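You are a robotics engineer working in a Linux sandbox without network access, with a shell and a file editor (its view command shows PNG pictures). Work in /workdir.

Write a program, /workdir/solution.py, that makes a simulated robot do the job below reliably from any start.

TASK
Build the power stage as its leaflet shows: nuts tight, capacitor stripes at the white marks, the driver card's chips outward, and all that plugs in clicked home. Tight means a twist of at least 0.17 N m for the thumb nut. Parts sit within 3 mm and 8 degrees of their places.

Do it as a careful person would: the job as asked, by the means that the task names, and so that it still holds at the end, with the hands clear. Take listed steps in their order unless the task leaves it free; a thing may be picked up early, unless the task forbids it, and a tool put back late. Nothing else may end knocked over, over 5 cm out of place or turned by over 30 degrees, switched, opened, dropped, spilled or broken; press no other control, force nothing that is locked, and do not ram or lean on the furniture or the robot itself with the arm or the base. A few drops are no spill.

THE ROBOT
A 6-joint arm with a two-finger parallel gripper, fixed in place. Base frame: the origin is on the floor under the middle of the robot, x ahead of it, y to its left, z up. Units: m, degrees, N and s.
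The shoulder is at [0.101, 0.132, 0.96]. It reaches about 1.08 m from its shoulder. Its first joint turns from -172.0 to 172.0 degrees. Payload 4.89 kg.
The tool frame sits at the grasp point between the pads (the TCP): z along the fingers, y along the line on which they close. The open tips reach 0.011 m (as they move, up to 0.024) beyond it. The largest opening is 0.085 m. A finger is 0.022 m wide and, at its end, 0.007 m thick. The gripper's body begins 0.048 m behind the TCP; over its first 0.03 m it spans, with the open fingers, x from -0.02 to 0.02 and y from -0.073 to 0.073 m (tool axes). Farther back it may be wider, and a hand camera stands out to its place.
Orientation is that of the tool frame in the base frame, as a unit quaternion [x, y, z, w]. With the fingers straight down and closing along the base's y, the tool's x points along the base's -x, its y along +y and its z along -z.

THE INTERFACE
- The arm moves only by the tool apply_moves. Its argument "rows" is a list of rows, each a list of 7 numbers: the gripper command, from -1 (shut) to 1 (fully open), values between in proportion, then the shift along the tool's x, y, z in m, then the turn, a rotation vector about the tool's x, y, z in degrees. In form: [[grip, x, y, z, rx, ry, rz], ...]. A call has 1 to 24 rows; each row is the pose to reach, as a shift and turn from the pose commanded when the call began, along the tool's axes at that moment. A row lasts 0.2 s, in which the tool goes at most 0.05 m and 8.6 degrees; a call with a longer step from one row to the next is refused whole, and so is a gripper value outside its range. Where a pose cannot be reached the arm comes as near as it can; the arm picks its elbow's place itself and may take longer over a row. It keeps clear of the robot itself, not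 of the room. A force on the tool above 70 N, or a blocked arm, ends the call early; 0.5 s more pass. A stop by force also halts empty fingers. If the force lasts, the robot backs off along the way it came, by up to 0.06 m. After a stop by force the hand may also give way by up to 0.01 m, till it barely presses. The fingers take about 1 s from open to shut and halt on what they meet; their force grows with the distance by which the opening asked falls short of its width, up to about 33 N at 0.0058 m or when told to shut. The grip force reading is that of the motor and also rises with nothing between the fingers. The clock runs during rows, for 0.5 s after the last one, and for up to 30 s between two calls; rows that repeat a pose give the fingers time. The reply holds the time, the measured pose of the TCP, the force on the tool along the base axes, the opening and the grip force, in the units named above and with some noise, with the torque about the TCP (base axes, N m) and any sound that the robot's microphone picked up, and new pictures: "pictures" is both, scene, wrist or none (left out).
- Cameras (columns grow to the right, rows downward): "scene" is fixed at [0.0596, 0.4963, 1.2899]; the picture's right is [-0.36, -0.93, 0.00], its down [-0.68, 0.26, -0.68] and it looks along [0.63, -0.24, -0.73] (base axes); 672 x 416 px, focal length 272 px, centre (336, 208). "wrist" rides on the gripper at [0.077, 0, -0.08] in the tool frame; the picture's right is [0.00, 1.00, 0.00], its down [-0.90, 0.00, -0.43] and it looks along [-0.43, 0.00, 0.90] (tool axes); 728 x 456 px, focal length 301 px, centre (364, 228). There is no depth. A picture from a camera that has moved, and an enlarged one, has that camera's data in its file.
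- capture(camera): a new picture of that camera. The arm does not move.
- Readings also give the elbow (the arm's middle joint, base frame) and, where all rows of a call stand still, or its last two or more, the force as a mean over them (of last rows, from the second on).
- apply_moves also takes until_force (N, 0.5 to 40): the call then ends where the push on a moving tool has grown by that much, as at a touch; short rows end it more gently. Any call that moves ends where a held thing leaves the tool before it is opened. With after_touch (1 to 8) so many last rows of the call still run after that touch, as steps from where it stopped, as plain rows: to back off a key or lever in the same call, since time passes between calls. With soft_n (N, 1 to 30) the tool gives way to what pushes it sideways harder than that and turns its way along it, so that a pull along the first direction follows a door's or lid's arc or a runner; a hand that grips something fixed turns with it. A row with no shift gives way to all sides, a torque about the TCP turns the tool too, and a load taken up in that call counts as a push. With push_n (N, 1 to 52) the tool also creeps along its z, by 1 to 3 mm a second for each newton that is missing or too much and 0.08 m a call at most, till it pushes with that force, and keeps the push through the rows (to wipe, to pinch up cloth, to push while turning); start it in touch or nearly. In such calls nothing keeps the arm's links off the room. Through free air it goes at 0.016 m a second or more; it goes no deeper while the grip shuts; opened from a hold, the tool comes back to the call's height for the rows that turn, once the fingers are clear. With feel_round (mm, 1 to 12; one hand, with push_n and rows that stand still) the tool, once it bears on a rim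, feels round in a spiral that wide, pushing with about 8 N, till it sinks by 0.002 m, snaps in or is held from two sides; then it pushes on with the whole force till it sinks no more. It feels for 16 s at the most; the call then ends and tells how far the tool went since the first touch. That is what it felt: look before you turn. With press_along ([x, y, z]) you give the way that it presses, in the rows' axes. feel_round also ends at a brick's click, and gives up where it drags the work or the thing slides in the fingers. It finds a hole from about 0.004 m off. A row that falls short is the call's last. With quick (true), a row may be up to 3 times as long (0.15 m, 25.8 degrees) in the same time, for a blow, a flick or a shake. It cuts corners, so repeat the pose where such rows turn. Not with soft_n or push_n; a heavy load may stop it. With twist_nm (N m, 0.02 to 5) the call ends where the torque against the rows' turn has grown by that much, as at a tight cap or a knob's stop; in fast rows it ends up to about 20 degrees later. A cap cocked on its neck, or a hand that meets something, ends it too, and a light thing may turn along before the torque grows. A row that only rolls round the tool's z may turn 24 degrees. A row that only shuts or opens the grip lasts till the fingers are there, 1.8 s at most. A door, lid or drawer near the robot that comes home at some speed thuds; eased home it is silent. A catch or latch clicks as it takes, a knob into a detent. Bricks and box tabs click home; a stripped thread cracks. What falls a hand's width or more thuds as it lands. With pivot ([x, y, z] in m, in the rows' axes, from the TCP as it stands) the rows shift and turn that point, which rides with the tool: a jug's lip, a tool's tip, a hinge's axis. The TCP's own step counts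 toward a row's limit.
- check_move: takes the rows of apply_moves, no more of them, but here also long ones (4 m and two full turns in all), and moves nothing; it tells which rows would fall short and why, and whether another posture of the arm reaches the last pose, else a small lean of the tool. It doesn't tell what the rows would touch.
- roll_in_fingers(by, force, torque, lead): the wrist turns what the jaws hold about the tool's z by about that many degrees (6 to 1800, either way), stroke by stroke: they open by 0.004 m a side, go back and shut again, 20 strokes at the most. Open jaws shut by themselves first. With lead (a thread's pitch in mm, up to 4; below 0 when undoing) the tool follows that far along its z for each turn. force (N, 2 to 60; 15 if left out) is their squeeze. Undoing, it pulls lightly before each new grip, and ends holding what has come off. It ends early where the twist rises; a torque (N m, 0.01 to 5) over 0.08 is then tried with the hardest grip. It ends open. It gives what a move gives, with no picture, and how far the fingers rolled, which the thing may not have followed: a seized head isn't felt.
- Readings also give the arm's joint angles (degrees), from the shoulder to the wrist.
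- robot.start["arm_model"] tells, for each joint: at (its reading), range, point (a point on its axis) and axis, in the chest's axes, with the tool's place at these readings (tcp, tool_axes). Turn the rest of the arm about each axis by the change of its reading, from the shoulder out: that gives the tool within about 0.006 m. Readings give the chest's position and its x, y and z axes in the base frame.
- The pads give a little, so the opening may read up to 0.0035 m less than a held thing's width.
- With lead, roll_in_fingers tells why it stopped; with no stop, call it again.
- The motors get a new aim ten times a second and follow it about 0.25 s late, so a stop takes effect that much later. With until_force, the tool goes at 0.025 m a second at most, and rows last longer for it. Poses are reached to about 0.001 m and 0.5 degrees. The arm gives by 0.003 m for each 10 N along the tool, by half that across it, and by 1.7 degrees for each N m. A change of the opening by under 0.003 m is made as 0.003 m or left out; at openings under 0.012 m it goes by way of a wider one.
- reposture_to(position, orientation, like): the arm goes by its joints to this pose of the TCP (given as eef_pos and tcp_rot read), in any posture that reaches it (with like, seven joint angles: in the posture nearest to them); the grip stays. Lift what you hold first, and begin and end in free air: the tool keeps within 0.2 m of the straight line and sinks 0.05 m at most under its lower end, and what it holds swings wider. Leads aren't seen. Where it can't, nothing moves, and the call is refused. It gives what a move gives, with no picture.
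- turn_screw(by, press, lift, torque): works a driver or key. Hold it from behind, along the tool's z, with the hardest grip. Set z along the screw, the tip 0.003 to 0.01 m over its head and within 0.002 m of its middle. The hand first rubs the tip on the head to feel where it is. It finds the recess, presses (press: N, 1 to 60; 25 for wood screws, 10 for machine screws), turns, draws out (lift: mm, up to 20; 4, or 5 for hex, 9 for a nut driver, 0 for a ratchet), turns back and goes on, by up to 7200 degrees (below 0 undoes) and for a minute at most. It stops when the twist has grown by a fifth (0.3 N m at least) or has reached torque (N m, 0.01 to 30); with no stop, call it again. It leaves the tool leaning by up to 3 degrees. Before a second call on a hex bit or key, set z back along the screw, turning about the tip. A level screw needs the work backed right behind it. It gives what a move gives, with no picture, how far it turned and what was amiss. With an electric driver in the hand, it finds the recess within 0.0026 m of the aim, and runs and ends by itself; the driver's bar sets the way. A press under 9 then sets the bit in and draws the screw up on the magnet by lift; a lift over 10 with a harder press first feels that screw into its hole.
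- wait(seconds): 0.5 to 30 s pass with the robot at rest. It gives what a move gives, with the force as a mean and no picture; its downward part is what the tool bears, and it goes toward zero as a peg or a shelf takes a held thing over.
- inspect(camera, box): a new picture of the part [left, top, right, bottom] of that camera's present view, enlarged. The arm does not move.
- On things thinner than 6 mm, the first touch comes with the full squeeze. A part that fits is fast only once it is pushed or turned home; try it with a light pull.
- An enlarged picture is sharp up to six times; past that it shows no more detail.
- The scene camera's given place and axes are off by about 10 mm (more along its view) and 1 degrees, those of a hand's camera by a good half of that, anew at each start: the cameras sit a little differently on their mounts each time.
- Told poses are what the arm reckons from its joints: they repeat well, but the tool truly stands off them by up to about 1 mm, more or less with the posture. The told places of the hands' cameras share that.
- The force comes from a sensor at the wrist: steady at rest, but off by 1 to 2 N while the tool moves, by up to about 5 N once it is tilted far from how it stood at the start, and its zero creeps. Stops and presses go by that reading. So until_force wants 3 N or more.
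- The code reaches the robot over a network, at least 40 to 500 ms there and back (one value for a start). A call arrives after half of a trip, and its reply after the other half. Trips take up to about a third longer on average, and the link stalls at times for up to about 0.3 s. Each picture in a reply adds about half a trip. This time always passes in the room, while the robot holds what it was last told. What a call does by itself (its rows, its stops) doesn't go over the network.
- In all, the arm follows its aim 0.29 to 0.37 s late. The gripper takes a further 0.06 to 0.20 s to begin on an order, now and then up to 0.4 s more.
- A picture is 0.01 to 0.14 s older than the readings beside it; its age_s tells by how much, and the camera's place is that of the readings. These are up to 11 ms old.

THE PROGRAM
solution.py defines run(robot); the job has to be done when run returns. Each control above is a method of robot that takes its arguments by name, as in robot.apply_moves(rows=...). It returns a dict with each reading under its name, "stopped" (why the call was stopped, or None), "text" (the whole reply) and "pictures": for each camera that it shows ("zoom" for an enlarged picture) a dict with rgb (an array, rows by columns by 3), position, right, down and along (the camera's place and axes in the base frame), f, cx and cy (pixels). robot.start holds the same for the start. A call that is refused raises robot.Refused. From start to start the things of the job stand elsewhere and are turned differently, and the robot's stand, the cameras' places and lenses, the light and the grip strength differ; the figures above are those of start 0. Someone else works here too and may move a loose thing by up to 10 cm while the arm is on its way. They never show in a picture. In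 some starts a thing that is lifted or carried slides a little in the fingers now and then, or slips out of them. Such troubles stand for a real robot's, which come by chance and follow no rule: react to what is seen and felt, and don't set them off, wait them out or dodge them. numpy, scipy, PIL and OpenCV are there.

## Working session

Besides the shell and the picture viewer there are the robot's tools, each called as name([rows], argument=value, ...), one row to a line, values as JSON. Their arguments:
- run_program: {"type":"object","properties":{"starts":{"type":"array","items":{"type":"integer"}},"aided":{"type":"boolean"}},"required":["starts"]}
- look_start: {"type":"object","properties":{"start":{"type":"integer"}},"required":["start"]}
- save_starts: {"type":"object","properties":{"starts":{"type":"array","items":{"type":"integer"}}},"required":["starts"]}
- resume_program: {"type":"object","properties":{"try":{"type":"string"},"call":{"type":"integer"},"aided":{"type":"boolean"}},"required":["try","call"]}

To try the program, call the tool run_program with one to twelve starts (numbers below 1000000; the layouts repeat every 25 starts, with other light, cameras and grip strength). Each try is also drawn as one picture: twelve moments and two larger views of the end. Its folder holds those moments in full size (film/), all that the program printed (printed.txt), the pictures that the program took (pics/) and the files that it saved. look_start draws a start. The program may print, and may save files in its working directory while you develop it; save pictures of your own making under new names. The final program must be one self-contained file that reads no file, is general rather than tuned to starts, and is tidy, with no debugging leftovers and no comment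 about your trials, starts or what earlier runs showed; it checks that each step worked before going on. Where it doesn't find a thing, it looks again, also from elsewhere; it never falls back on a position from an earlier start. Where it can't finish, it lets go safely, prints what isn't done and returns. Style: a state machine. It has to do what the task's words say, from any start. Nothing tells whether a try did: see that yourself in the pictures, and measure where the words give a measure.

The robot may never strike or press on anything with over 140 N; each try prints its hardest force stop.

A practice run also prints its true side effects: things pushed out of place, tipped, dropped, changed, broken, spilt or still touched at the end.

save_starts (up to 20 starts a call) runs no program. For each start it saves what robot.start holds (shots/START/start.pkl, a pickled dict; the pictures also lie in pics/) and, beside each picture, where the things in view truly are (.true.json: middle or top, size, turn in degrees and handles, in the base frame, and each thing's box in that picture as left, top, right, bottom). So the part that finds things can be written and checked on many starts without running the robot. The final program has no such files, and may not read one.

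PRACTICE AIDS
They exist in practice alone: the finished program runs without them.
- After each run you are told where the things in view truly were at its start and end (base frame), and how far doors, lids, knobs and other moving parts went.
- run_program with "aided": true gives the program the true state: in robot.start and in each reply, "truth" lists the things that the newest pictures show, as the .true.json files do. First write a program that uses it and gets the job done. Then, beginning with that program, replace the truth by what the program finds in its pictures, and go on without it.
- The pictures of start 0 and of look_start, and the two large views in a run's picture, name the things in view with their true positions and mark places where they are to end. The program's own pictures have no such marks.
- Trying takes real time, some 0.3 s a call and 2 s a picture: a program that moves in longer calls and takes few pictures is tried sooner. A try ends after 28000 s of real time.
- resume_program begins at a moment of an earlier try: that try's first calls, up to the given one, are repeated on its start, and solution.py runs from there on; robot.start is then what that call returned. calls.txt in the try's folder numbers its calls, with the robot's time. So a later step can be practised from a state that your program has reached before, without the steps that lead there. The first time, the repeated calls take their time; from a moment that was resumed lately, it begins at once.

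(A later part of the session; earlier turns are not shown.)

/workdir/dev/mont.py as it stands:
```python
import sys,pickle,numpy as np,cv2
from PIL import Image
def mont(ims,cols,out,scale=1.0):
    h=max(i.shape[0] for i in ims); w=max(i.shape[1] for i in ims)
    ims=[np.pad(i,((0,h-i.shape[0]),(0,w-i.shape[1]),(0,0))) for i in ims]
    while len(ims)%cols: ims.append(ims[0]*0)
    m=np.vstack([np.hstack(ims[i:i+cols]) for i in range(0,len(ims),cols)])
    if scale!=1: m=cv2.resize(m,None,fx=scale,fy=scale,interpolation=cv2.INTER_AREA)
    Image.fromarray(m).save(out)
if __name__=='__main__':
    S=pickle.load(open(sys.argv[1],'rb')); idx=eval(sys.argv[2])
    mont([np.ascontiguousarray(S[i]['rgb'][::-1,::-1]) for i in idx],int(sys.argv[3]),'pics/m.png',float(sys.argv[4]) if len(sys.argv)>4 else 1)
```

```bash
cd /workdir && cat src/j_job.py; cat dev/lib.py ov.py
```

```text
# ---------------------------------------------------------------- the job

class State(Enum):
    FIND_BENCH = auto()
    CALIBRATE = auto()
    SURVEY = auto()
    CHOOSE = auto()
    LOCATE = auto()
    GRASP = auto()
    SET_DOWN = auto()
    INSERT = auto()
    TIGHTEN = auto()
    CHECK = auto()
    RECOVER = auto()
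    INSPECT = auto()
    FINISH = auto()


def springs(R, shift, turn):
    """The stiffness that holds a fit to its prior, from the spreads expected along and about the axes R."""
    axes = np.kron(np.eye(2), R)
    return axes @ np.diag(1 / np.square([*shift, *turn])) @ axes.T


class Job:
    """The state machine. Each state is the method of its name, and returns the next state."""

    def __init__(self, robot):
        self.robot, self.arm, self.stock = robot, Arm(robot), Stock()
        self.seats = [Seat(seat.kind, seat.place, seat.lead) for seat in SEATS]
        self.seat = self.part = self.move = self.held = None
        self.failed, self.views, self.troubles = [], [], 0

    def run(self, state=State.FIND_BENCH):
        while state:
            state = self.step(state)

    def step(self, state):
        try:
            return getattr(self, state.name.lower())()
        except (Trouble, self.robot.Refused) as trouble:
            print(f"{state.name}: {trouble}")
            self.troubles += 1
            return None if state is State.FINISH else State.RECOVER if self.troubles < 4 else State.FINISH

    # ------------------------------------------------------------ looking

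    def look_from(self, T, zoom, row):
        self.arm.asked = OPEN
        self.arm.travel(T, self.stock.room())
        return self.arm.picture(zoom, row)

    def find_bench(self):
        arm = self.arm
        hints = [heading(middle - PCB_MIDDLE[0] * rot(Z, heading(middle) - 90)[:, 0])
                 for middle, _ in likely_boards(View(self.robot.start["pictures"]["scene"]))[:1]]
        for turn in hints + [45, -45, 0, 80, -80, 115, -115]:
            arm.station = pose(rot(Z, turn) @ (780, 0, BOARD_HEIGHT), rot(Z, turn - 90))
            for target, distance in (((40, 0, 0), 450), ((0, 0, 0), 560)):
                view = self.look_from(arm.aim(np.array(target), Y, 17, distance, 150), 1.7, 150)
                found = chassis_in(view)
                if found is not None:
                    arm.station, self.views = pose(found[:3, 3], rot(Z, heading(found[:3, 0]))), [view]
                    return State.CALIBRATE
        print("The chassis was not found.")
        return State.FINISH

    def calibrate(self):
        arm, misfit = self.arm, np.inf
        for k, (turn, lean) in enumerate(((75, 25), (0, 50), (-75, 25), (0, 10), (40, 40), (-40, 40), (0, 30))):
            view = self.look_from(arm.aim(np.array([10, 0, 20.0]), rot(Z, turn) @ Y, lean, 330, 150), 1.7, 150)
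            if chassis_in(view, view.told @ inv(view.T)) is not None:
                self.views.append(view)
                arm.station, arm.mount, misfit = calibrate(self.views, arm.station, arm.mount)
            if len(self.views) >= 5 and misfit < 0.7:
                return State.SURVEY
        raise Trouble("the views of the chassis do not agree")

    def survey(self):
        arm, views = self.arm, []
        for x in (-440, -220, 0, 220, 440):
            target = np.array([x, -75, 0.0])
            views.append(self.look_from(arm.aim(target, unit(2 * Y + arm.outward(target)), 15, 520, 150), 1.7, 150))
        self.stock.update(views)
        return State.CHOOSE

    def close_views(self, body):
        """Two near views of a body, from sides about a right angle apart."""
        arm, room, target = self.arm, self.stock.room(), body.centre
        points = apply(body.T, body.shape.skin[0][:40])
        others = [other for other in self.stock.bodies(body) if other is not BENCH]
        options = []
        for turn in range(-135, 136, 15):
            for lean, distance in ((32, 240), (42, 240), (20, 260), (32, 300)):
                T = arm.aim(target, rot(Z, turn) @ arm.outward(target), lean, distance, 190)
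                if arm.joints(T) is not None and room.hand_clearance(T, OPEN, 22) >= 22:
                    eye = (T @ arm.camera)[:3, 3]
                    hidden = np.any([other.hides(points, eye) for other in others], axis=0).mean()
                    options.append((60 * hidden + 0.3 * abs(lean - 32) + 0.1 * (distance - 240) + (turn / 45) ** 2, turn, T))
        if not options:
            raise Trouble("no place to look from")
        pairs = [(a[0] + b[0] + 0.4 * abs(b[1] - a[1] - 90), a[2], b[2]) for a in options for b in options]
        poses = min(pairs, key=lambda pair: pair[0])[1:]
        return [self.look_from(T, 2.5, 190) for T in sorted(poses, key=lambda T: gap(T, arm.tool)[1])]

    # ------------------------------------------------------------ taking a part

    def choose(self):
        self.seat = next((seat for seat in self.seats if seat.part is None), None)
        if self.seat is None:
            return State.INSPECT
        parts = [part for part in self.stock.loose if part.kind == self.seat.kind]
        if not parts:
            raise Trouble(f"no loose {self.seat.kind} is in sight")
        self.part = min(parts, key=self.effort) if len(parts) > 1 else parts[0]
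        return State.LOCATE

    def effort(self, part):
        move = Planner(self.arm, self.stock, part, self.seat, self.failed).plan()
        return move.cost + 30 * (not move.seated) if move else 1e3

    def locate(self):
        stock, old = self.stock, self.part
        views = self.close_views(old)
        stock.loose.remove(old)
        search = stock.search(old.kind, views)
        fits = [search.polish(search.refine(Part(old.kind, old.T), (4, 3, 3, 2, 1.5, 1, 1, 0.7, 0.5))), search.find(old.centre)]
        self.part = max((part for part in fits if part and part.plain), key=lambda part: part.score, default=None)
        stock.loose += [self.part] if self.part else []
        stock.update(views, self.part)
        if self.part is None:
            print(f"The {old.kind} is not where it was.")
            return State.CHOOSE if stock.missing(old.kind) <= 0 else State.SURVEY
        self.move = Planner(self.arm, stock, self.part, self.seat if self.part.kind == self.seat.kind else None, self.failed).plan()
        if not self.move:
            raise Trouble(f"no way to take the {old.kind}")
        return State.GRASP

    def grasp(self):
        arm, part, grip = self.arm, self.part, self.move.grip
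        arm.travel(backed(part.T @ grip.T, Planner.APPROACH), self.stock.room())
        view = arm.picture(2, 250)
        seen = Part(part.kind, part.T)
        search = self.stock.search(part.kind, [view], part)
        fit_edges(seen, [view], search.depths, prior=(part.T, springs(np.eye(3), (1, 1, 0.2), (0.1, 0.1, 0.2))))
        if not search.rate(seen).plain or np.linalg.norm(seen.centre - part.centre) > 3.5:
            print(f"The {part.kind} has moved.")
            return State.LOCATE
        part.T = seen.T
        T = part.T @ grip.T
        arm.grip(self.move.opening)
        self.failed.append(T)
        if arm.feel(backed(T, 6), 7, 8) or arm.feel(T, 7):
            raise Trouble(f"the fingers met something beside the {part.kind}")
        arm.grip(0)
        if not -4.5 < arm.opening - grip.hold.width < 2.5:
            raise Trouble(f"the fingers did not close on the {part.kind}")
        self.failed.pop()
        self.stock.loose.remove(part)
        self.held = Part(part.kind, inv(arm.tool) @ part.T)
        self.held.T[1, 3] = inv(grip.T)[1, 3]
        arm.move(shifted(arm.tool, 22 * Z), 6)
        return State.INSERT if self.move.seated else State.SET_DOWN

    # ------------------------------------------------------------ putting it in place

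    def sight(self, slack, chassis):
        """Fits the part in the fingers anew; returns the shift at which the chassis is seen."""
        arm, held = self.arm, self.held
        view = arm.picture(*((1.5, 290) if held.shape.radius > 50 else (2, 290)))
        part = Part(held.kind, arm.tool @ held.T)
        depth = view.render([])[0]
        prior = part.T, springs(arm.tool[:3, :3], (slack, 0.7, slack), (0.7, 2 * slack, 0.7))
        reaches = (4, 4, 3, 2, 2, 1.5) * (slack > 1) + (1.5, 1, 1, 0.7, 0.5, 0.5, 0.4, 0.3)
        part.edges = fit_edges(part, [view], [depth], reaches, prior)
        self.held = Part(held.kind, inv(arm.tool) @ part.T)
        self.held.edges = part.edges
        if not chassis:
            return np.zeros(3)
        frame_ = Body(CHASSIS.shape, np.eye(4))
        depth = view.render([part, *self.stock.mounted])[0]
        fit_edges(frame_, [view], [depth], (1.5, 1.5, 1, 1, 0.7, 0.5, 0.5, 0.4), (np.eye(4), springs(np.eye(3), (1, 1, 0.3), (0.02, 0.02, 0.05))))
        return apply(frame_.T, self.seat.place) - self.seat.place

    def tool_for(self, goal):
        """The tool pose that brings the held part to the goal."""
        if self.held.kind == "nut":
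            planned = goal @ self.move.grip.T
            axis = planned[:3, :3] @ self.held.T[:3, 2]
            R = rot(np.cross(axis, goal[:3, 2]) + 1e-9 * X, angle(axis, goal[:3, 2])) @ planned[:3, :3]
            return pose(goal[:3, 3] - R @ self.held.T[:3, 3], R)
        return goal @ inv(self.held.T)

    def let_go(self):
        arm = self.arm
        arm.grip(min(self.move.grip.hold.width + Planner.RELEASE, OPEN))
        self.held = None
        arm.move(backed(arm.tool, Planner.APPROACH), 8)

    def set_down(self):
        arm, goal, kind = self.arm, self.move.goal, self.held.kind
        arm.travel(self.tool_for(shifted(goal, 18 * Z)), self.stock.room(), self.held)
        self.sight(3, False)
        arm.move(self.tool_for(shifted(goal, 6 * Z)), 6)
        if not arm.feel(self.tool_for(shifted(goal, -6 * Z)), 4, 1.5):
            raise Trouble(f"the {kind} did not meet the board")
        self.part = Part(kind, arm.tool @ self.held.T)
        self.stock.loose.append(self.part)
        self.let_go()
        return State.LOCATE if kind == self.seat.kind else State.CHOOSE

    def height(self):
        """How far the held part is above its place."""
        return (self.arm.tool @ self.held.T)[2, 3] - self.move.goal[2, 3]

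    def insert(self):
        arm, seat, goal = self.arm, self.seat, self.move.goal
        arm.travel(self.tool_for(shifted(goal, (seat.lead + 16) * Z)), self.stock.room(), self.held)
        offset = self.sight(3, True)
        arm.settle(self.tool_for(shifted(goal, offset + (seat.lead + 3) * Z)), 1)
        offset = self.sight(1, True)
        goal = shifted(goal, offset)
        arm.settle(self.tool_for(shifted(goal, (seat.lead + 2) * Z)))
        stop = 3.8 if seat.kind == "plate" else -3
        arm.feel(shifted(arm.tool, (stop - self.height()) * Z), 6, 1.5)
        if seat.kind == "nut":
            self.let_go()
            return State.TIGHTEN
        if self.height() > min(seat.lead - 2.5, 9):
            raise Trouble(f"the {seat.kind} does not go in")
        if seat.kind != "plate":
            arm.feel(shifted(arm.tool, -14 * Z), 28, 1.5)
        self.let_go()
        return State.CHECK

    def tighten(self):
        arm = self.arm
        top = np.array(self.seat.place) + 41 * Z
        T = pose(top + (tip_reach(24) - 5.7) * Z, frame(X, -Z))
        T = min((T, T @ pose(R=rot(Z, 180))), key=lambda T: T[:3, 0] @ arm.outward(top))
        arm.asked = 36
        arm.travel(shifted(T, 40 * Z), self.stock.room())
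        arm.picture(2, 250)
        arm.feel(T, 7)
        for _ in range(8):
            arm.note(self.robot.roll_in_fingers(by=720, force=25, torque=0.24, lead=0.7))
            if arm.reply["stopped"]:
                break
            arm.move(pose(T[:3, 3], arm.tool[:3, :3]))
        arm.move(shifted(arm.tool, 40 * Z), 10)
        return State.CHECK

    def check(self):
        part = Part(self.seat.kind, pose(self.seat.place))
        self.seat.part = part
        self.stock.mounted.append(part)
        self.troubles = 0
        return State.CHOOSE

    def recover(self):
        return State.FINISH

    def inspect(self):
        return State.FINISH

    def finish(self):
        return None


def run(robot):
    Job(robot).run()
import os; os.environ["OMP_NUM_THREADS"]=os.environ["OPENBLAS_NUM_THREADS"]="1"
import glob,pickle,sys,time,os
for _f in sorted(glob.glob('/workdir/src/*.py')): exec(compile(open(_f).read(),_f,'exec'))
from PIL import Image
sys.path.insert(0,'/workdir/dev')
from mont import mont
np.set_printoptions(suppress=True,linewidth=170,precision=3)
RUNS=(0,2,3,4,5,7,8,9,13,15,16,17)
def over(v,bs,depth=None,sc=1,col=(255,0,255)):
    im=cv2.resize(v.rgb,None,fx=sc,fy=sc,interpolation=cv2.INTER_CUBIC)
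    for b in bs:
        for p in v.project(apply(b.T,Outline(v,b,depth).rows[:,:3]))[0]: cv2.circle(im,(int(((p[0]+.5)*sc-.5)*16),int(((p[1]+.5)*sc-.5)*16)),14,col,-1,cv2.LINE_AA,4)
    return np.ascontiguousarray(im[::-1,::-1])
def ortho(v,o,ex,ey,xr,yr,res=5,tick=10):
    xs=np.arange(xr[0],xr[1],1/res); ys=np.arange(yr[1],yr[0],-1/res)
    P=np.array(o)+xs[None,:,None]*np.array(ex)+ys[:,None,None]*np.array(ey)
    uv=v.project(P)[0].astype(np.float32)
    im=cv2.remap(v.rgb,uv[...,0],uv[...,1],cv2.INTER_CUBIC)
    ov=im.copy()
    for x in range(int(np.ceil(xr[0]/tick))*tick,int(xr[1]),tick):
        k=round((x-xr[0])*res); cv2.line(ov,(k,0),(k,im.shape[0]),(255,0,255),1); cv2.putText(im,str(x),(k+2,11),0,.4,(255,255,0),1); cv2.putText(ov,str(x),(k+2,11),0,.4,(255,255,0),1)
    for y in range(int(np.ceil(yr[0]/tick))*tick,int(yr[1]),tick):
        k=round((yr[1]-y)*res); cv2.line(ov,(0,k),(im.shape[1],k),(255,0,255),1); cv2.putText(im,str(y),(2,k-2),0,.4,(255,255,0),1); cv2.putText(ov,str(y),(2,k-2),0,.4,(255,255,0),1)
    return cv2.addWeighted(im,.6,ov,.4,0)
def load(n):
    S=pickle.load(open(f'/workdir/runs/008_start{n}/shots.pkl','rb')); st,m=pickle.load(open('/workdir/dev/cal8.pkl','rb'))[n]; V=[]
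    for s in S:
        v=View(s); v.T=inv(st)@v.told@m; v.tag=s['tag']; v.tool=inv(st)@pose(np.array(s['eef'])*1000,Rotation.from_quat(s['rot']).as_matrix()); V.append(v)
    return V,[(t['name'],apply(inv(st),np.array(t['centre'])*1000),wrap(t['yaw']-heading(st[:3,0])),t['tilt']) for t in S[0]['start']]
KN=['plate','module','plate','module','fan','nut','nut','nut','nut','red bar','blue bar','capacitor','capacitor','capacitor','transformer','relay']
def mkview(s):
    v=View.__new__(View); v.rgb=s['rgb']; v.f=s['f']; v.principal=s['pr']; v.size=np.array(v.rgb.shape[1::-1]); v.T=v.told=s['T']; v.likelihood=None
    v.hand=[Body(fingers_shape(s['w']),s['tool'])]; v.tool=s['tool']; return v
NAME={'pink insulator plate':'plate','white switching module':'module','small square fan':'fan','thumb nut':'nut','red bus bar':'red bar','blue bus bar':'blue bar','striped capacitor':'capacitor','main transformer':'transformer','orange start relay':'relay'}
def ck(f):
    import io
    class U(pickle.Unpickler):
        def persistent_load(s, p): return KINDS[p[1]].shape if p[0] == 'shape' else globals()[p[1]]
    name,d,a,n,model=U(open(glob.glob(f)[0],'rb')).load()
    j=Job.__new__(Job); j.__dict__.update(d); j.arm=Arm.__new__(Arm); j.arm.__dict__.update(a); return j
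def views(run):
    r=glob.glob(f'/workdir/runs/{run}*')[0]; f=open(r+'/views.pkl','rb'); out={}; L=[]
    while True:
        try: L.append(pickle.load(f))
        except EOFError: break
    P=sorted(glob.glob(r+'/pics/*_zoom.png'),key=lambda p:int(os.path.basename(p).split('_')[0]))[-len(L):]
    class D(dict):
        def __getitem__(s,n):
            d,p=dict.__getitem__(s,n); d['rgb']=np.array(Image.open(p).convert('RGB')); return mkview(d)
    return D({d['n']:(d,p) for d,p in zip(L,P)})
"""ov.py run n1 n2 ... : montage of overlays (o), or pictures (by call number)"""
import sys,glob,os; sys.path.insert(0,'/workdir/dev')
from mont import *
r=glob.glob(f'/workdir/runs/{sys.argv[1]}*')[0]; ims=[]
off=0
ck=sorted(glob.glob(r+'/ck*.pkl'))
for a in sys.argv[2:]:
    if a.startswith('o'): ims.append(np.array(Image.open(f'{r}/o{int(a[1:]):04d}.jpg')))
    elif a.startswith('f'): ims.append(np.array(Image.open(sorted(glob.glob(f'{r}/film/*'))[int(a[1:])]).convert('RGB')))
    else:
        f=glob.glob(f'{r}/pics/{int(a):03d}_zoom.png') or glob.glob(f'{r}/pics/{int(a):03d}_*.png')
        ims.append(np.ascontiguousarray(np.array(Image.open(f[0]).convert('RGB'))[::-1,::-1]))
mont(ims,2 if len(ims)<=4 else 3,'/workdir/pics/m.png',(0.8 if len(ims)<=4 else 0.6))
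```

View /workdir/start0/pics/000_scene.png

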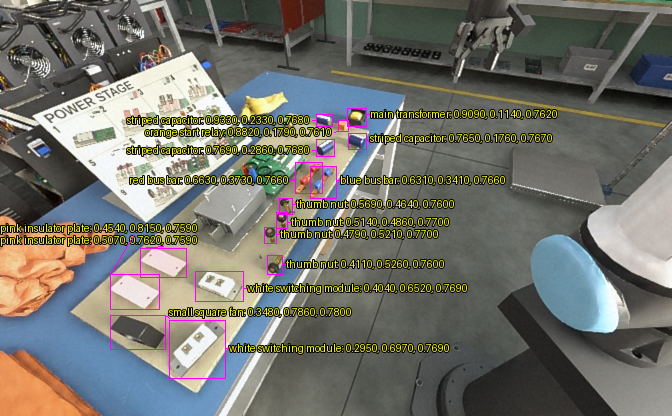

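```bash
cd /workdir && ls runs; du -sh runs; df -h . | tail -1; ls runs/016_start0 | head -30; ls runs/016_start0/film; head -150 runs/016_start0/log.txt | cut -c1-220; ls pics | head -80
```

```text
002_start1
003_start0
004_start0
005_start1
006_start6
007_start12
008_start0
008_start13
008_start15
008_start16
008_start17
008_start2
008_start3
008_start4
008_start5
008_start7
008_start8
008_start9
009_start1
009_start10
009_start11
009_start14
009_start17
009_start18
009_start19
009_start2
009_start4
009_start6
009_start8
009_start9
010_start6
011_start0
012_start0
013_start0
014_start0
015_start0
016_start0
2.0G	runs
/dev/vda        252G  3.6G   78G   5% /
calls.txt
ck0204.pkl
ck0208.pkl
ck0215.pkl
ck0225.pkl
ck0236.pkl
ck0240.pkl
ck0248.pkl
ck0260.pkl
ck0264.pkl
ck0271.pkl
ck0283.pkl
ck0287.pkl
ck0294.pkl
ck0300.pkl
ck0304.pkl
ck0311.pkl
ck0323.pkl
ck0327.pkl
ck0329.pkl
ck0333.pkl
ck0336.pkl
ck0340.pkl
ck0343.pkl
ck0347.pkl
ck0350.pkl
ck0354.pkl
ck0357.pkl
ck0361.pkl
ck0364.pkl
00_450s.png
01_778s.png
02_1239s.png
03_1697s.png
04_2577s.png
05_3530s.png
06_5353s.png
07_7302s.png
08_8972s.png
09_10469s.png
10_12861s.png
11_14275s.png
#204 t904 LOCATE nut
   nut [ -14.88 -126.56    9.75] tilt 76.6 e0.97 c2.81 -> w24.3 o38 19>60 cost 81 goal [-45.  40.  53.]
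#208 t911 GRASP nut
   #212 apply_moves {'until_force': 7} p[   1.81 -110.93   39.48] F[ 0.5  -0.49  0.6 ] w38.4  
   #213 apply_moves {'until_force': 7} p[   0.05 -111.72   33.38] F[ 0.14 -0.28  0.2 ] w38.4  
   w25.0 held [ 0.29 -0.16 -0.06] r[-0.35  0.3  -0.15] at [ -15.21 -126.57    9.75]
#215 t925 INSERT nut
   sight #217 moved [-0.08 -0.34  0.6 ] r[-0.12  0.28  0.2 ] e0.88 chassis [0. 0. 0.]
   settle x1 err [ 0.35 -0.33  0.17] 0.19
   sight #219 moved [ 0.05 -0.2   0.06] r[ 0.04 -0.04 -0.08] e0.54 chassis [0. 0. 0.]
   settle x3 err [0.16 0.44 0.39] 0.34
   #223 apply_moves {'until_force': 6} p[-47.44  21.7  105.18] F[ 2.55 -2.12  3.  ] w24.8 stopped in row 9: the force on the tool changed by as much a 
   let go at [-45.11  41.07  58.47] r[ 0.27 -0.11 75.17]
#225 t944 TIGHTEN nut
   #228 apply_moves {'until_force': 7} p[-44.58  39.73 111.48] F[ 0.43 -0.56  1.1 ] w36.4  
   #229 roll_in_fingers {'by': 720, 'force': 25, 'torque': 0.24, 'lead': 0.7} p[-46.13  38.88 110.28] F[ 0.21 -0.21  0.4 ] w37.7  {'fingers rolled': 720.0, 'strokes': 6}
   #231 roll_in_fingers {'by': 720, 'force': 25, 'torque': 0.24, 'lead': 0.7} p[-46.42  39.16 111.18] F[ 0.28 -0.42  0.7 ] w37.7  {'fingers rolled': 720.0, 'strokes': 6}
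   #233 roll_in_fingers {'by': 720, 'force': 25, 'torque': 0.24, 'lead': 0.7} p[-46.49  39.38 110.18] F[0.  0.  0.1] w37.7  {'fingers rolled': 720.0, 'strokes': 6}
   #235 roll_in_fingers {'by': 720, 'force': 25, 'torque': 0.24, 'lead': 0.7} p[-46.06  40.08 111.58] F[ 0.07 -0.49  0.3 ] w37.7 the twist at the wrist rose to the torque asked for {'fingers rolled': 9.0, 'strokes': 2}
#236 t1132 CHECK nut
#236 t1132 CHOOSE nut
#236 t1132 LOCATE red bar
   red bar [ 115.16 -125.04   16.03] tilt 1.8 e0.90 c2.59 -> w24 o38 2>0 cost 8 goal [-45.   12.   75.2]
#240 t1138 GRASP red bar
   #245 apply_moves {'until_force': 7} p[ 145.1  -124.66   44.98] F[ 0.28 -0.28  0.4 ] w38.4  
   #246 apply_moves {'until_force': 7} p[ 145.17 -125.15   38.68] F[0.21 0.21 0.4 ] w38.4  
   w24.0 held [-0.17  0.04 -0.33] r[ 0.08 -0.27 -0.25] at [ 115.25 -124.45   16.01]
#248 t1157 INSERT red bar
   sight #251 moved [ 0.77 -0.22 -0.08] r[ 0.27 -3.5   0.3 ] e0.96 chassis [-0.18 -1.14  0.04]
   settle x1 err [-0.53 -0.55  0.05] 0.38
   sight #253 moved [-0.37 -0.24 -0.39] r[ 0.18 -0.23  0.09] e0.96 chassis [-0.1  -0.92  0.05]
   settle x3 err [0.69 0.   0.41] 0.18
   #257 apply_moves {'until_force': 6} p[-75.5   12.52 108.78] F[-0.35 -0.5   1.1 ] w23.9 stopped in row 12: the force on the tool changed by as much  
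   #258 apply_moves {'until_force': 28} p[-75.85  12.31 107.38] F[-2.04 -5.17 23.3 ] w23.9  {'heard': 'snap'}
   let go at [-45.56  10.95  75.3 ] r[ 0.21 -0.1  -0.06]
#260 t1183 CHECK red bar
#260 t1183 CHOOSE red bar
#260 t1183 LOCATE blue bar
   blue bar [ 115.1  -169.71   15.98] tilt 1.5 e0.93 c2.59 -> w24 o38 2>0 cost 8 goal [-45.  -12.   75.2]
#264 t1190 GRASP blue bar
   #268 apply_moves {'until_force': 7} p[ 145.4  -170.55   44.28] F[ 0.43 -0.85  0.7 ] w37.7  
   #269 apply_moves {'until_force': 7} p[ 145.26 -169.14   39.58] F[0.42 0.   1.  ] w37.7  
   w24.0 held [-0.79  0.27  0.82] r[ 0.47  0.08 -0.49] at [ 115.35 -169.38   15.99]
#271 t1205 INSERT blue bar
   sight #274 moved [ 0.25 -0.26 -0.37] r[ 0.41 -3.35  0.12] e0.86 chassis [-0.2  -0.95  0.07]
   settle x1 err [-0.86 -0.16 -0.49] 0.41
   sight #276 moved [ 0.07 -0.23 -0.05] r[0.08 0.16 0.3 ] e0.88 chassis [-0.   -0.92  0.03]
   settle x3 err [ 0.35 -0.1   0.35] 0.51
   #280 apply_moves {'until_force': 6} p[-75.24 -12.58 110.28] F[-0.35 -0.21  0.4 ] w23.9 stopped in row 12: the force on the tool changed by as much  
   #281 apply_moves {'until_force': 28} p[-75.52 -12.44 108.58] F[-2.68 -4.53 24.4 ] w23.9  {'heard': 'snap'}
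   let go at [-45.51 -12.79  75.18] r[ 0.41  0.   -0.02]
#283 t1231 CHECK blue bar
#283 t1231 CHOOSE blue bar
#283 t1231 LOCATE capacitor
   capacitor [ 251.73 -110.45   17.71] tilt 90.0 e0.95 c2.20 -> w35 o49 30>60 cost 39 goal [ 255.09 -105.05    0.  ]
#287 t1239 GRASP capacitor
   #291 apply_moves {'until_force': 7} p[ 272.65 -116.35   35.48] F[ 0.21 -1.48  0.6 ] w49.1  
   #292 apply_moves {'until_force': 7} p[ 268.33 -114.73   30.18] F[ 0.64 -2.05  0.2 ] w49.1  
   w34.0 held [ 0.82  0.08 -0.5 ] r[0.07 0.1  0.07] at [ 251.57 -110.24   17.71]
#294 t1255 SET_DOWN capacitor
   sight #296 moved [-0.92 -0.48  1.46] r[ 0.32  0.05 -0.28] e0.89 chassis [0. 0. 0.]
   #298 apply_moves {'until_force': 4} p[244.68 -96.54  44.88] F[0.7  2.69 2.  ] w34.0 stopped in row 6: the force on the tool changed by as much a 
   let go at [ 255.32 -105.45    0.9 ] r[ -0.09   0.52 149.67]
#300 t1267 LOCATE capacitor
   capacitor [ 254.28 -104.98   25.32] tilt 0.3 e0.98 c2.63 -> w35 o49 0>0 cost 0 goal [73. 48. 18.]
#304 t1274 GRASP capacitor
   #308 apply_moves {'until_force': 7} p[ 254.45 -104.86   56.88] F[-0.14 -0.    0.7 ] w49.1  
   #309 apply_moves {'until_force': 7} p[ 254.52 -105.07   51.48] F[ 0.28 -0.14  0.3 ] w49.1  
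   w34.0 held [0.14 0.11 0.04] r[ 0.13 -0.26 -0.42] at [ 254.48 -104.75   25.3 ]
#311 t1290 INSERT capacitor
   sight #314 moved [ 0.12 -0.7  -0.35] r[ 0.16 -0.42  0.05] e0.92 chassis [-0.38 -0.57  0.14]
   settle x1 err [-0.16 -0.69 -0.26] 0.18
   sight #316 moved [-0.31 -0.   -0.03] r[ 0.   -0.02  0.05] e0.90 chassis [-0.41 -0.46  0.04]
   settle x3 err [-0.26 -0.01  0.35] 0.32
   #320 apply_moves {'until_force': 6} p[71.65 47.88 70.18] F[-1.27 -0.29  1.2 ] w34.4 stopped in row 9: the force on the tool changed by as much a 
   #321 apply_moves {'until_force': 28} p[71.09 47.31 68.88] F[-4.44 -7.57 23.5 ] w34.4  {'heard': 'snap'}
   let go at [71.6  47.33 18.3 ] r[0.09 0.04 0.05]
#323 t1316 CHECK capacitor
#323 t1316 CHOOSE capacitor
#323 t1316 LOCATE capacitor
   capacitor [ 326.65 -189.87   17.33] tilt 89.0 e0.96 c2.68 -> w35 o49 29>60 cost 41 goal [ 329.9 -165.     0. ]
#327 t1323 GRASP capacitor
!! The capacitor has moved.
#329 t1329 LOCATE capacitor
   capacitor [ 326.5  -190.1    17.48] tilt 89.0 e0.94 c2.74 -> w35 o49 29>60 cost 41 goal [ 329.9 -165.     0. ]
#333 t1338 GRASP capacitor
!! The capacitor has moved.
#336 t1347 LOCATE capacitor
   capacitor [ 326.93 -189.88   17.09] tilt 89.0 e0.96 c2.74 -> w35 o49 29>60 cost 41 goal [ 329.9 -165.     0. ]
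#340 t1355 GRASP capacitor
!! The capacitor has moved.
#343 t1364 LOCATE capacitor
   capacitor [ 326.71 -189.98   17.38] tilt 89.0 e0.95 c2.68 -> w35 o49 29>60 cost 41 goal [ 329.9 -165.     0. ]
#347 t1373 GRASP capacitor
!! The capacitor has moved.
#350 t1382 LOCATE capacitor
   capacitor [ 326.76 -189.98   17.25] tilt 89.0 e0.95 c2.69 -> w35 o49 29>60 cost 41 goal [ 329.9 -165.     0. ]
#354 t1391 GRASP capacitor
!! The capacitor has moved.
#357 t1400 LOCATE capacitor
   capacitor [ 326.46 -189.99   17.41] tilt 89.0 e0.93 c2.73 -> w35 o49 29>60 cost 41 goal [ 329.9 -165.     0. ]
#361 t1408 GRASP capacitor
!! The capacitor has moved.
#364 t1418 LOCATE capacitor
   capacitor [ 326.73 -190.02   17.05] tilt 89.0 e0.96 c2.74 -> w35 o49 29>60 cost 42 goal [ 329.9 -165.     0. ]
#368 t1426 GRASP capacitor
!! The capacitor has moved.
#371 t1435 LOCATE capacitor
   capacitor [ 326.6  -190.04   17.51] tilt 89.0 e0.94 c2.69 -> w35 o49 29>60 cost 41 goal [ 329.9 -165.     0. ]
#375 t1443 GRASP capacitor
!! The capacitor has moved.
#378 t1452 LOCATE capacitor
   capacitor [ 326.62 -190.01   17.31] tilt 89.0 e0.96 c2.74 -> w35 o49 29>60 cost 41 goal [ 329.9 -165.     0. ]
#382 t1461 GRASP capacitor
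!! The capacitor has moved.
#385 t1470 LOCATE capacitor
   capacitor [ 326.72 -189.99   17.33] tilt 89.0 e0.92 c2.71 -> w35 o49 29>60 cost 41 goal [ 329.9  -164.98    0.  ]
#389 t1478 GRASP capacitor
!! The capacitor has moved.
#392 t1488 LOCATE capacitor
   capacitor [ 326.71 -189.99   16.93] tilt 89.1 e0.96 c2.72 -> w35 o49 29>60 cost 43 goal [ 329.9 -165.     0. ]
#396 t1496 GRASP capacitor
!! The capacitor has moved.
#399 t1505 LOCATE capacitor
   capacitor [ 326.4  -189.98   17.39] tilt 89.0 e0.95 c2.68 -> w35 o49 29>60 cost 41 goal [ 329.9 -165.     0. ]
#403 t1514 GRASP capacitor
!! The capacitor has moved.
#406 t1523 LOCATE capacitor
   capacitor [ 326.62 -189.78   17.26] tilt 89.1 e0.92 c2.70 -> w35 o49 29>60 cost 41 goal [ 329.9 -165.     0. ]
#410 t1531 GRASP capacitor
!! The capacitor has moved.
#413 t1540 LOCATE capacitor
   capacitor [ 326.54 -190.12   17.57] tilt 89.0 e0.93 c2.71 -> w35 o49 29>60 cost 41 goal [ 329.9 -165.     0. ]
#417 t1549 GRASP capacitor
!! The capacitor has moved.
#420 t1558 LOCATE capacitor
   capacitor [ 326.61 -189.96   17.29] tilt 89.0 e0.96 c2.76 -> w35 o49 29>60 cost 41 goal [ 329.9 -165.     0. ]
#424 t1566 GRASP capacitor
!! The capacitor has moved.
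#427 t1576 LOCATE capacitor
   capacitor [ 326.79 -189.82   17.03] tilt 89.0 e0.96 c2.68 -> w35 o49 29>60 cost 42 goal [ 329.9 -165.     0. ]
#431 t1584 GRASP capacitor
!! The capacitor has moved.
#434 t1593 LOCATE capacitor
   capacitor [ 326.59 -189.92   17.21] tilt 89.0 e0.95 c2.73 -> w35 o49 29>60 cost 41 goal [ 329.9 -165.     0. ]
#438 t1602 GRASP capacitor
!! The capacitor has moved.
#441 t1611 LOCATE capacitor
   capacitor [ 326.57 -190.09   17.44] tilt 89.0 e0.92 c2.68 -> w35 o49 29>60 cost 41 goal [ 329.9 -165.     0. ]
#445 t1619 GRASP capacitor
fix.png
leaf.png
m.png
m0.png
m1.png
```

View /workdir/pics/leaf.png

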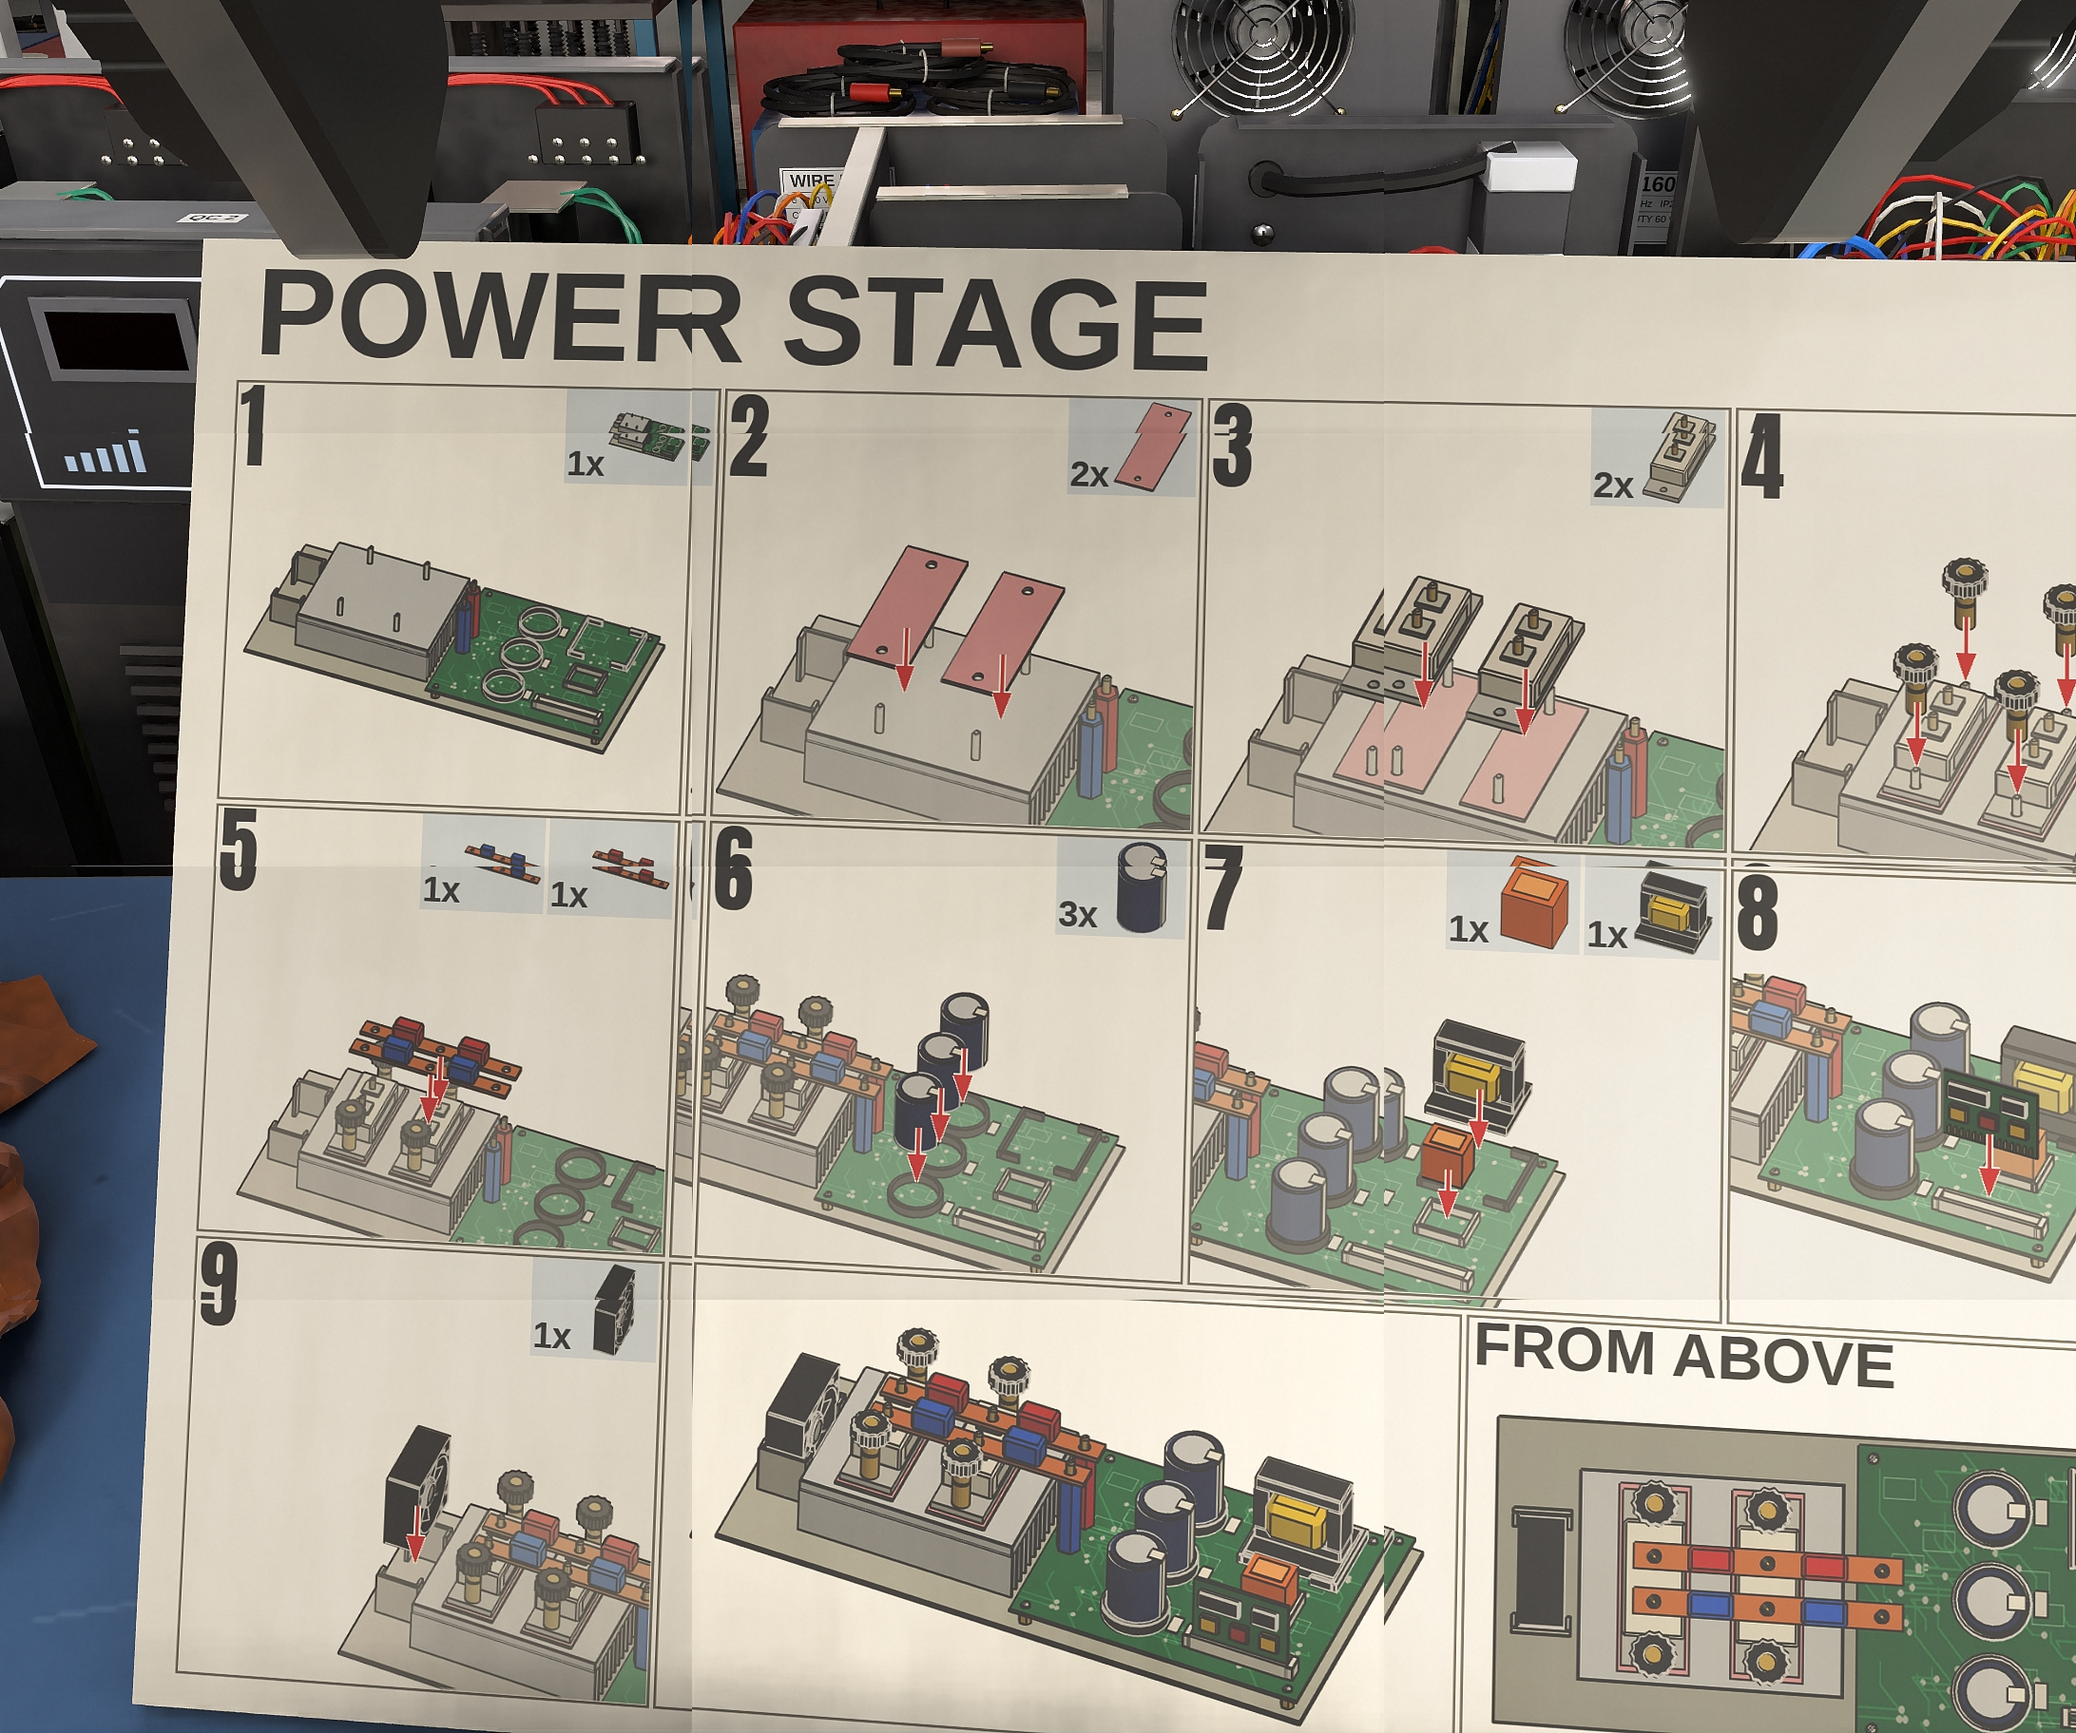

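```bash
cd /workdir && grep -n "INSERT\|TIGHTEN\|CHECK\|relay\|INSPECT\|FINISH" runs/016_start0/log.txt | tail -20 | cut -c1-200; tail -30 runs/016_start0/log.txt | cut -c1-220; cat runs/016_start0/printed.txt | tail -5 | cut -c1-300; ls shots shots/0 shots/0/pics; cat shots/0/pics/*scene*.true.json | head -60
```

```text
36:#260 t1183 CHECK red bar
44:#271 t1205 INSERT blue bar
52:#283 t1231 CHECK blue bar
70:#311 t1290 INSERT capacitor
78:#323 t1316 CHECK capacitor
2960:#5363 t14100 INSERT capacitor
2968:#5374 t14121 CHECK capacitor
2986:#5402 t14176 INSERT capacitor
2994:#5414 t14202 CHECK capacitor
2996:#5414 t14202 LOCATE relay
2997:   relay [ 407.12 -105.98   11.19] tilt 89.6 e0.95 c2.78 -> w28 o42 20>70 cost 48 goal [ 375. -150.    0.]
2998:#5418 t14209 GRASP relay
3002:#5425 t14226 SET_DOWN relay
3006:#5431 t14238 LOCATE relay
3007:   relay [ 373.7  -149.54   15.78] tilt 0.4 e0.96 c2.56 -> w28 o42 0>0 cost 0 goal [143. -10.  18.]
3008:#5435 t14246 GRASP relay
3012:#5442 t14259 INSERT relay
3018:!! INSERT: the relay does not go in
3019:#5450 t14274 RECOVER relay
3020:#5450 t14274 FINISH relay
   #5411 apply_moves {'until_force': 6} p[ 71.7  -48.86  69.78] F[-1.77  0.07  1.  ] w34.9 stopped in row 9: the force on the tool changed by as much a 
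   #5412 apply_moves {'until_force': 28} p[ 71.49 -48.93  68.38] F[-6.07 -8.21 26.2 ] w34.9  {'heard': 'snap'}
   let go at [ 71.9  -48.55  18.48] r[0.1  0.02 0.08]
#5414 t14202 CHECK capacitor
#5414 t14202 CHOOSE capacitor
#5414 t14202 LOCATE relay
   relay [ 407.12 -105.98   11.19] tilt 89.6 e0.95 c2.78 -> w28 o42 20>70 cost 48 goal [ 375. -150.    0.]
#5418 t14209 GRASP relay
   #5422 apply_moves {'until_force': 7} p[ 420.7  -106.59   35.38] F[-1.06 -0.78  0.2 ] w41.6  
   #5423 apply_moves {'until_force': 7} p[ 418.93 -107.09   29.08] F[-0.99 -0.71  0.3 ] w41.6  
   w28.0 held [-0.47  0.22 -0.37] r[0.28 0.35 0.26] at [ 407.29 -105.91   11.19]
#5425 t14226 SET_DOWN relay
   sight #5427 moved [-0.77 -0.47  1.15] r[ 0.06 -0.98 -0.01] e0.87 chassis [0. 0. 0.]
   #5429 apply_moves {'until_force': 4} p[ 360.44 -137.75   28.98] F[-0.08  3.04  2.7 ] w28.0 stopped in row 6: the force on the tool changed by as much a 
   let go at [ 374.96 -149.99    1.29] r[  -0.15   -0.46 -130.42]
#5431 t14238 LOCATE relay
   relay [ 373.7  -149.54   15.78] tilt 0.4 e0.96 c2.56 -> w28 o42 0>0 cost 0 goal [143. -10.  18.]
#5435 t14246 GRASP relay
   #5439 apply_moves {'until_force': 7} p[ 373.33 -149.46   42.88] F[-0.64  0.07 -0.3 ] w42.0  
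   #5440 apply_moves {'until_force': 7} p[ 374.25 -148.97   37.08] F[-0.85  0.28  0.6 ] w42.0  
   w28.0 held [0.62 0.07 0.3 ] r[ 0.11 -0.09 -0.1 ] at [ 373.46 -148.99   15.76]
#5442 t14259 INSERT relay
   sight #5444 moved [ 0.41 -0.75 -0.51] r[-0.07 -0.24  0.02] e0.87 chassis [-0.24 -0.21  0.13]
   settle x1 err [ 0.14 -0.46  0.07] 0.42
   sight #5446 moved [-0.02  0.1   0.05] r[-0.11 -0.03  0.11] e0.87 chassis [-0.29 -0.39  0.11]
   settle x3 err [ 0.06 -0.48  0.04] 0.40
   #5450 apply_moves {'until_force': 6} p[141.84  -9.76  61.18] F[-0.71 -0.28  0.7 ] w28.0 stopped in row 6: the force on the tool changed by as much a 
!! INSERT: the relay does not go in
#5450 t14274 RECOVER relay
#5450 t14274 FINISH relay
The capacitor has moved.
The capacitor has moved.
The capacitor has moved.
The capacitor has moved.
INSERT: the relay does not go in
shots:
0
1
10
11
12
13
14
15
16
17
18
19
2
3
4
5
6
7
8
9

shots/0:
pics
start.pkl

shots/0/pics:
000_scene.json
000_scene.png
000_scene.true.json
000_wrist.json
000_wrist.png
000_wrist.true.json
{"time_s": 0.0, "things": [{"name": "pink insulator plate", "centre": [0.507, 0.762, 0.759], "size": [0.038, 0.1, 0.002], "yaw": -45.0, "tilt": 0, "foot_top_z": [0.758, 0.76], "box": [140, 248, 186, 277]}, {"name": "white switching module", "centre": [0.404, 0.652, 0.769], "size": [0.034, 0.094, 0.038], "yaw": -41.0, "tilt": 0, "foot_top_z": [0.75, 0.788], "box": [195, 271, 243, 301]}, {"name": "pink insulator plate", "centre": [0.454, 0.815, 0.759], "size": [0.038, 0.1, 0.002], "yaw": -45.0, "tilt": 0, "foot_top_z": [0.758, 0.76], "box": [110, 274, 159, 309]}, {"name": "white switching module", "centre": [0.295, 0.697, 0.769], "size": [0.034, 0.094, 0.038], "yaw": -146.0, "tilt": 0, "foot_top_z": [0.75, 0.788], "box": [169, 320, 225, 378]},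 {"name": "small square fan", "centre": [0.348, 0.786, 0.78], "size": [0.025, 0.06, 0.06], "yaw": -37.0, "tilt": 0, "foot_top_z": [0.75, 0.81], "box": [110, 315, 165, 349]}, {"name": "thumb nut", "centre": [0.411, 0.526, 0.76], "size": [0.025, 0.025, 0.041], "yaw": -86.0, "tilt": 77, "foot_top_z": [0.74, 0.779], "box": [267, 255, 282, 274]}, {"name": "thumb nut", "centre": [0.479, 0.521, 0.77], "size": [0.025, 0.025, 0.041], "yaw": -45.0, "tilt": 0, "foot_top_z": [0.75, 0.791], "box": [264, 227, 276, 243]}, {"name": "thumb nut", "centre": [0.514, 0.486, 0.77], "size": [0.025, 0.025, 0.041], "yaw": -45.0, "tilt": 0, "foot_top_z": [0.75, 0.791], "box": [276, 212, 287, 228]}, {"name": "thumb nut", "centre": [0.569, 0.464, 0.76], "size": [0.025, 0.025, 0.041], "yaw": -121.0, "tilt": 77, "foot_top_z": [0.74, 0.779], "box": [279, 198, 292, 214]}, {"name": "red bus bar", "centre": [0.663, 0.373, 0.766], "size": [0.142, 0.014, 0.02], "yaw": -45.0, "tilt": 0, "foot_top_z": [0.756, 0.776], "box": [295, 162, 322, 193]}, {"name": "blue bus bar", "centre": [0.631, 0.341, 0.766], "size": [0.142, 0.014, 0.02], "yaw": -45.0, "tilt": 0, "foot_top_z": [0.756, 0.776], "box": [310, 166, 336, 198]}, {"name": "striped capacitor", "centre": [0.769, 0.286, 0.768], "size": [0.035, 0.035, 0.05], "yaw": -153.0, "tilt": 90, "foot_top_z": [0.748, 0.787], "box": [316, 139, 334, 156]}, {"name": "striped capacitor", "centre": [0.765, 0.176, 0.767], "size": [0.035, 0.035, 0.05], "yaw": -60.0, "tilt": 89, "foot_top_z": [0.745, 0.789], "box": [348, 133, 366, 149]}, {"name": "striped capacitor", "centre": [0.933, 0.233, 0.768], "size": [0.035, 0.035, 0.05], "yaw": 131.0, "tilt": 90, "foot_top_z": [0.744, 0.791], "box": [316, 114, 332, 126]}, {"name": "main transformer", "centre": [0.909, 0.114, 0.762], "size":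 [0.056, 0.046, 0.056], "yaw": -132.0, "tilt": 93, "foot_top_z": [0.737, 0.786], "box": [347, 108, 366, 126]}, {"name": "orange start relay", "centre": [0.882, 0.179, 0.761], "size": [0.028, 0.022, 0.03], "yaw": 39.0, "tilt": 90, "foot_top_z": [0.75, 0.772], "box": [338, 120, 348, 131]}]}
```

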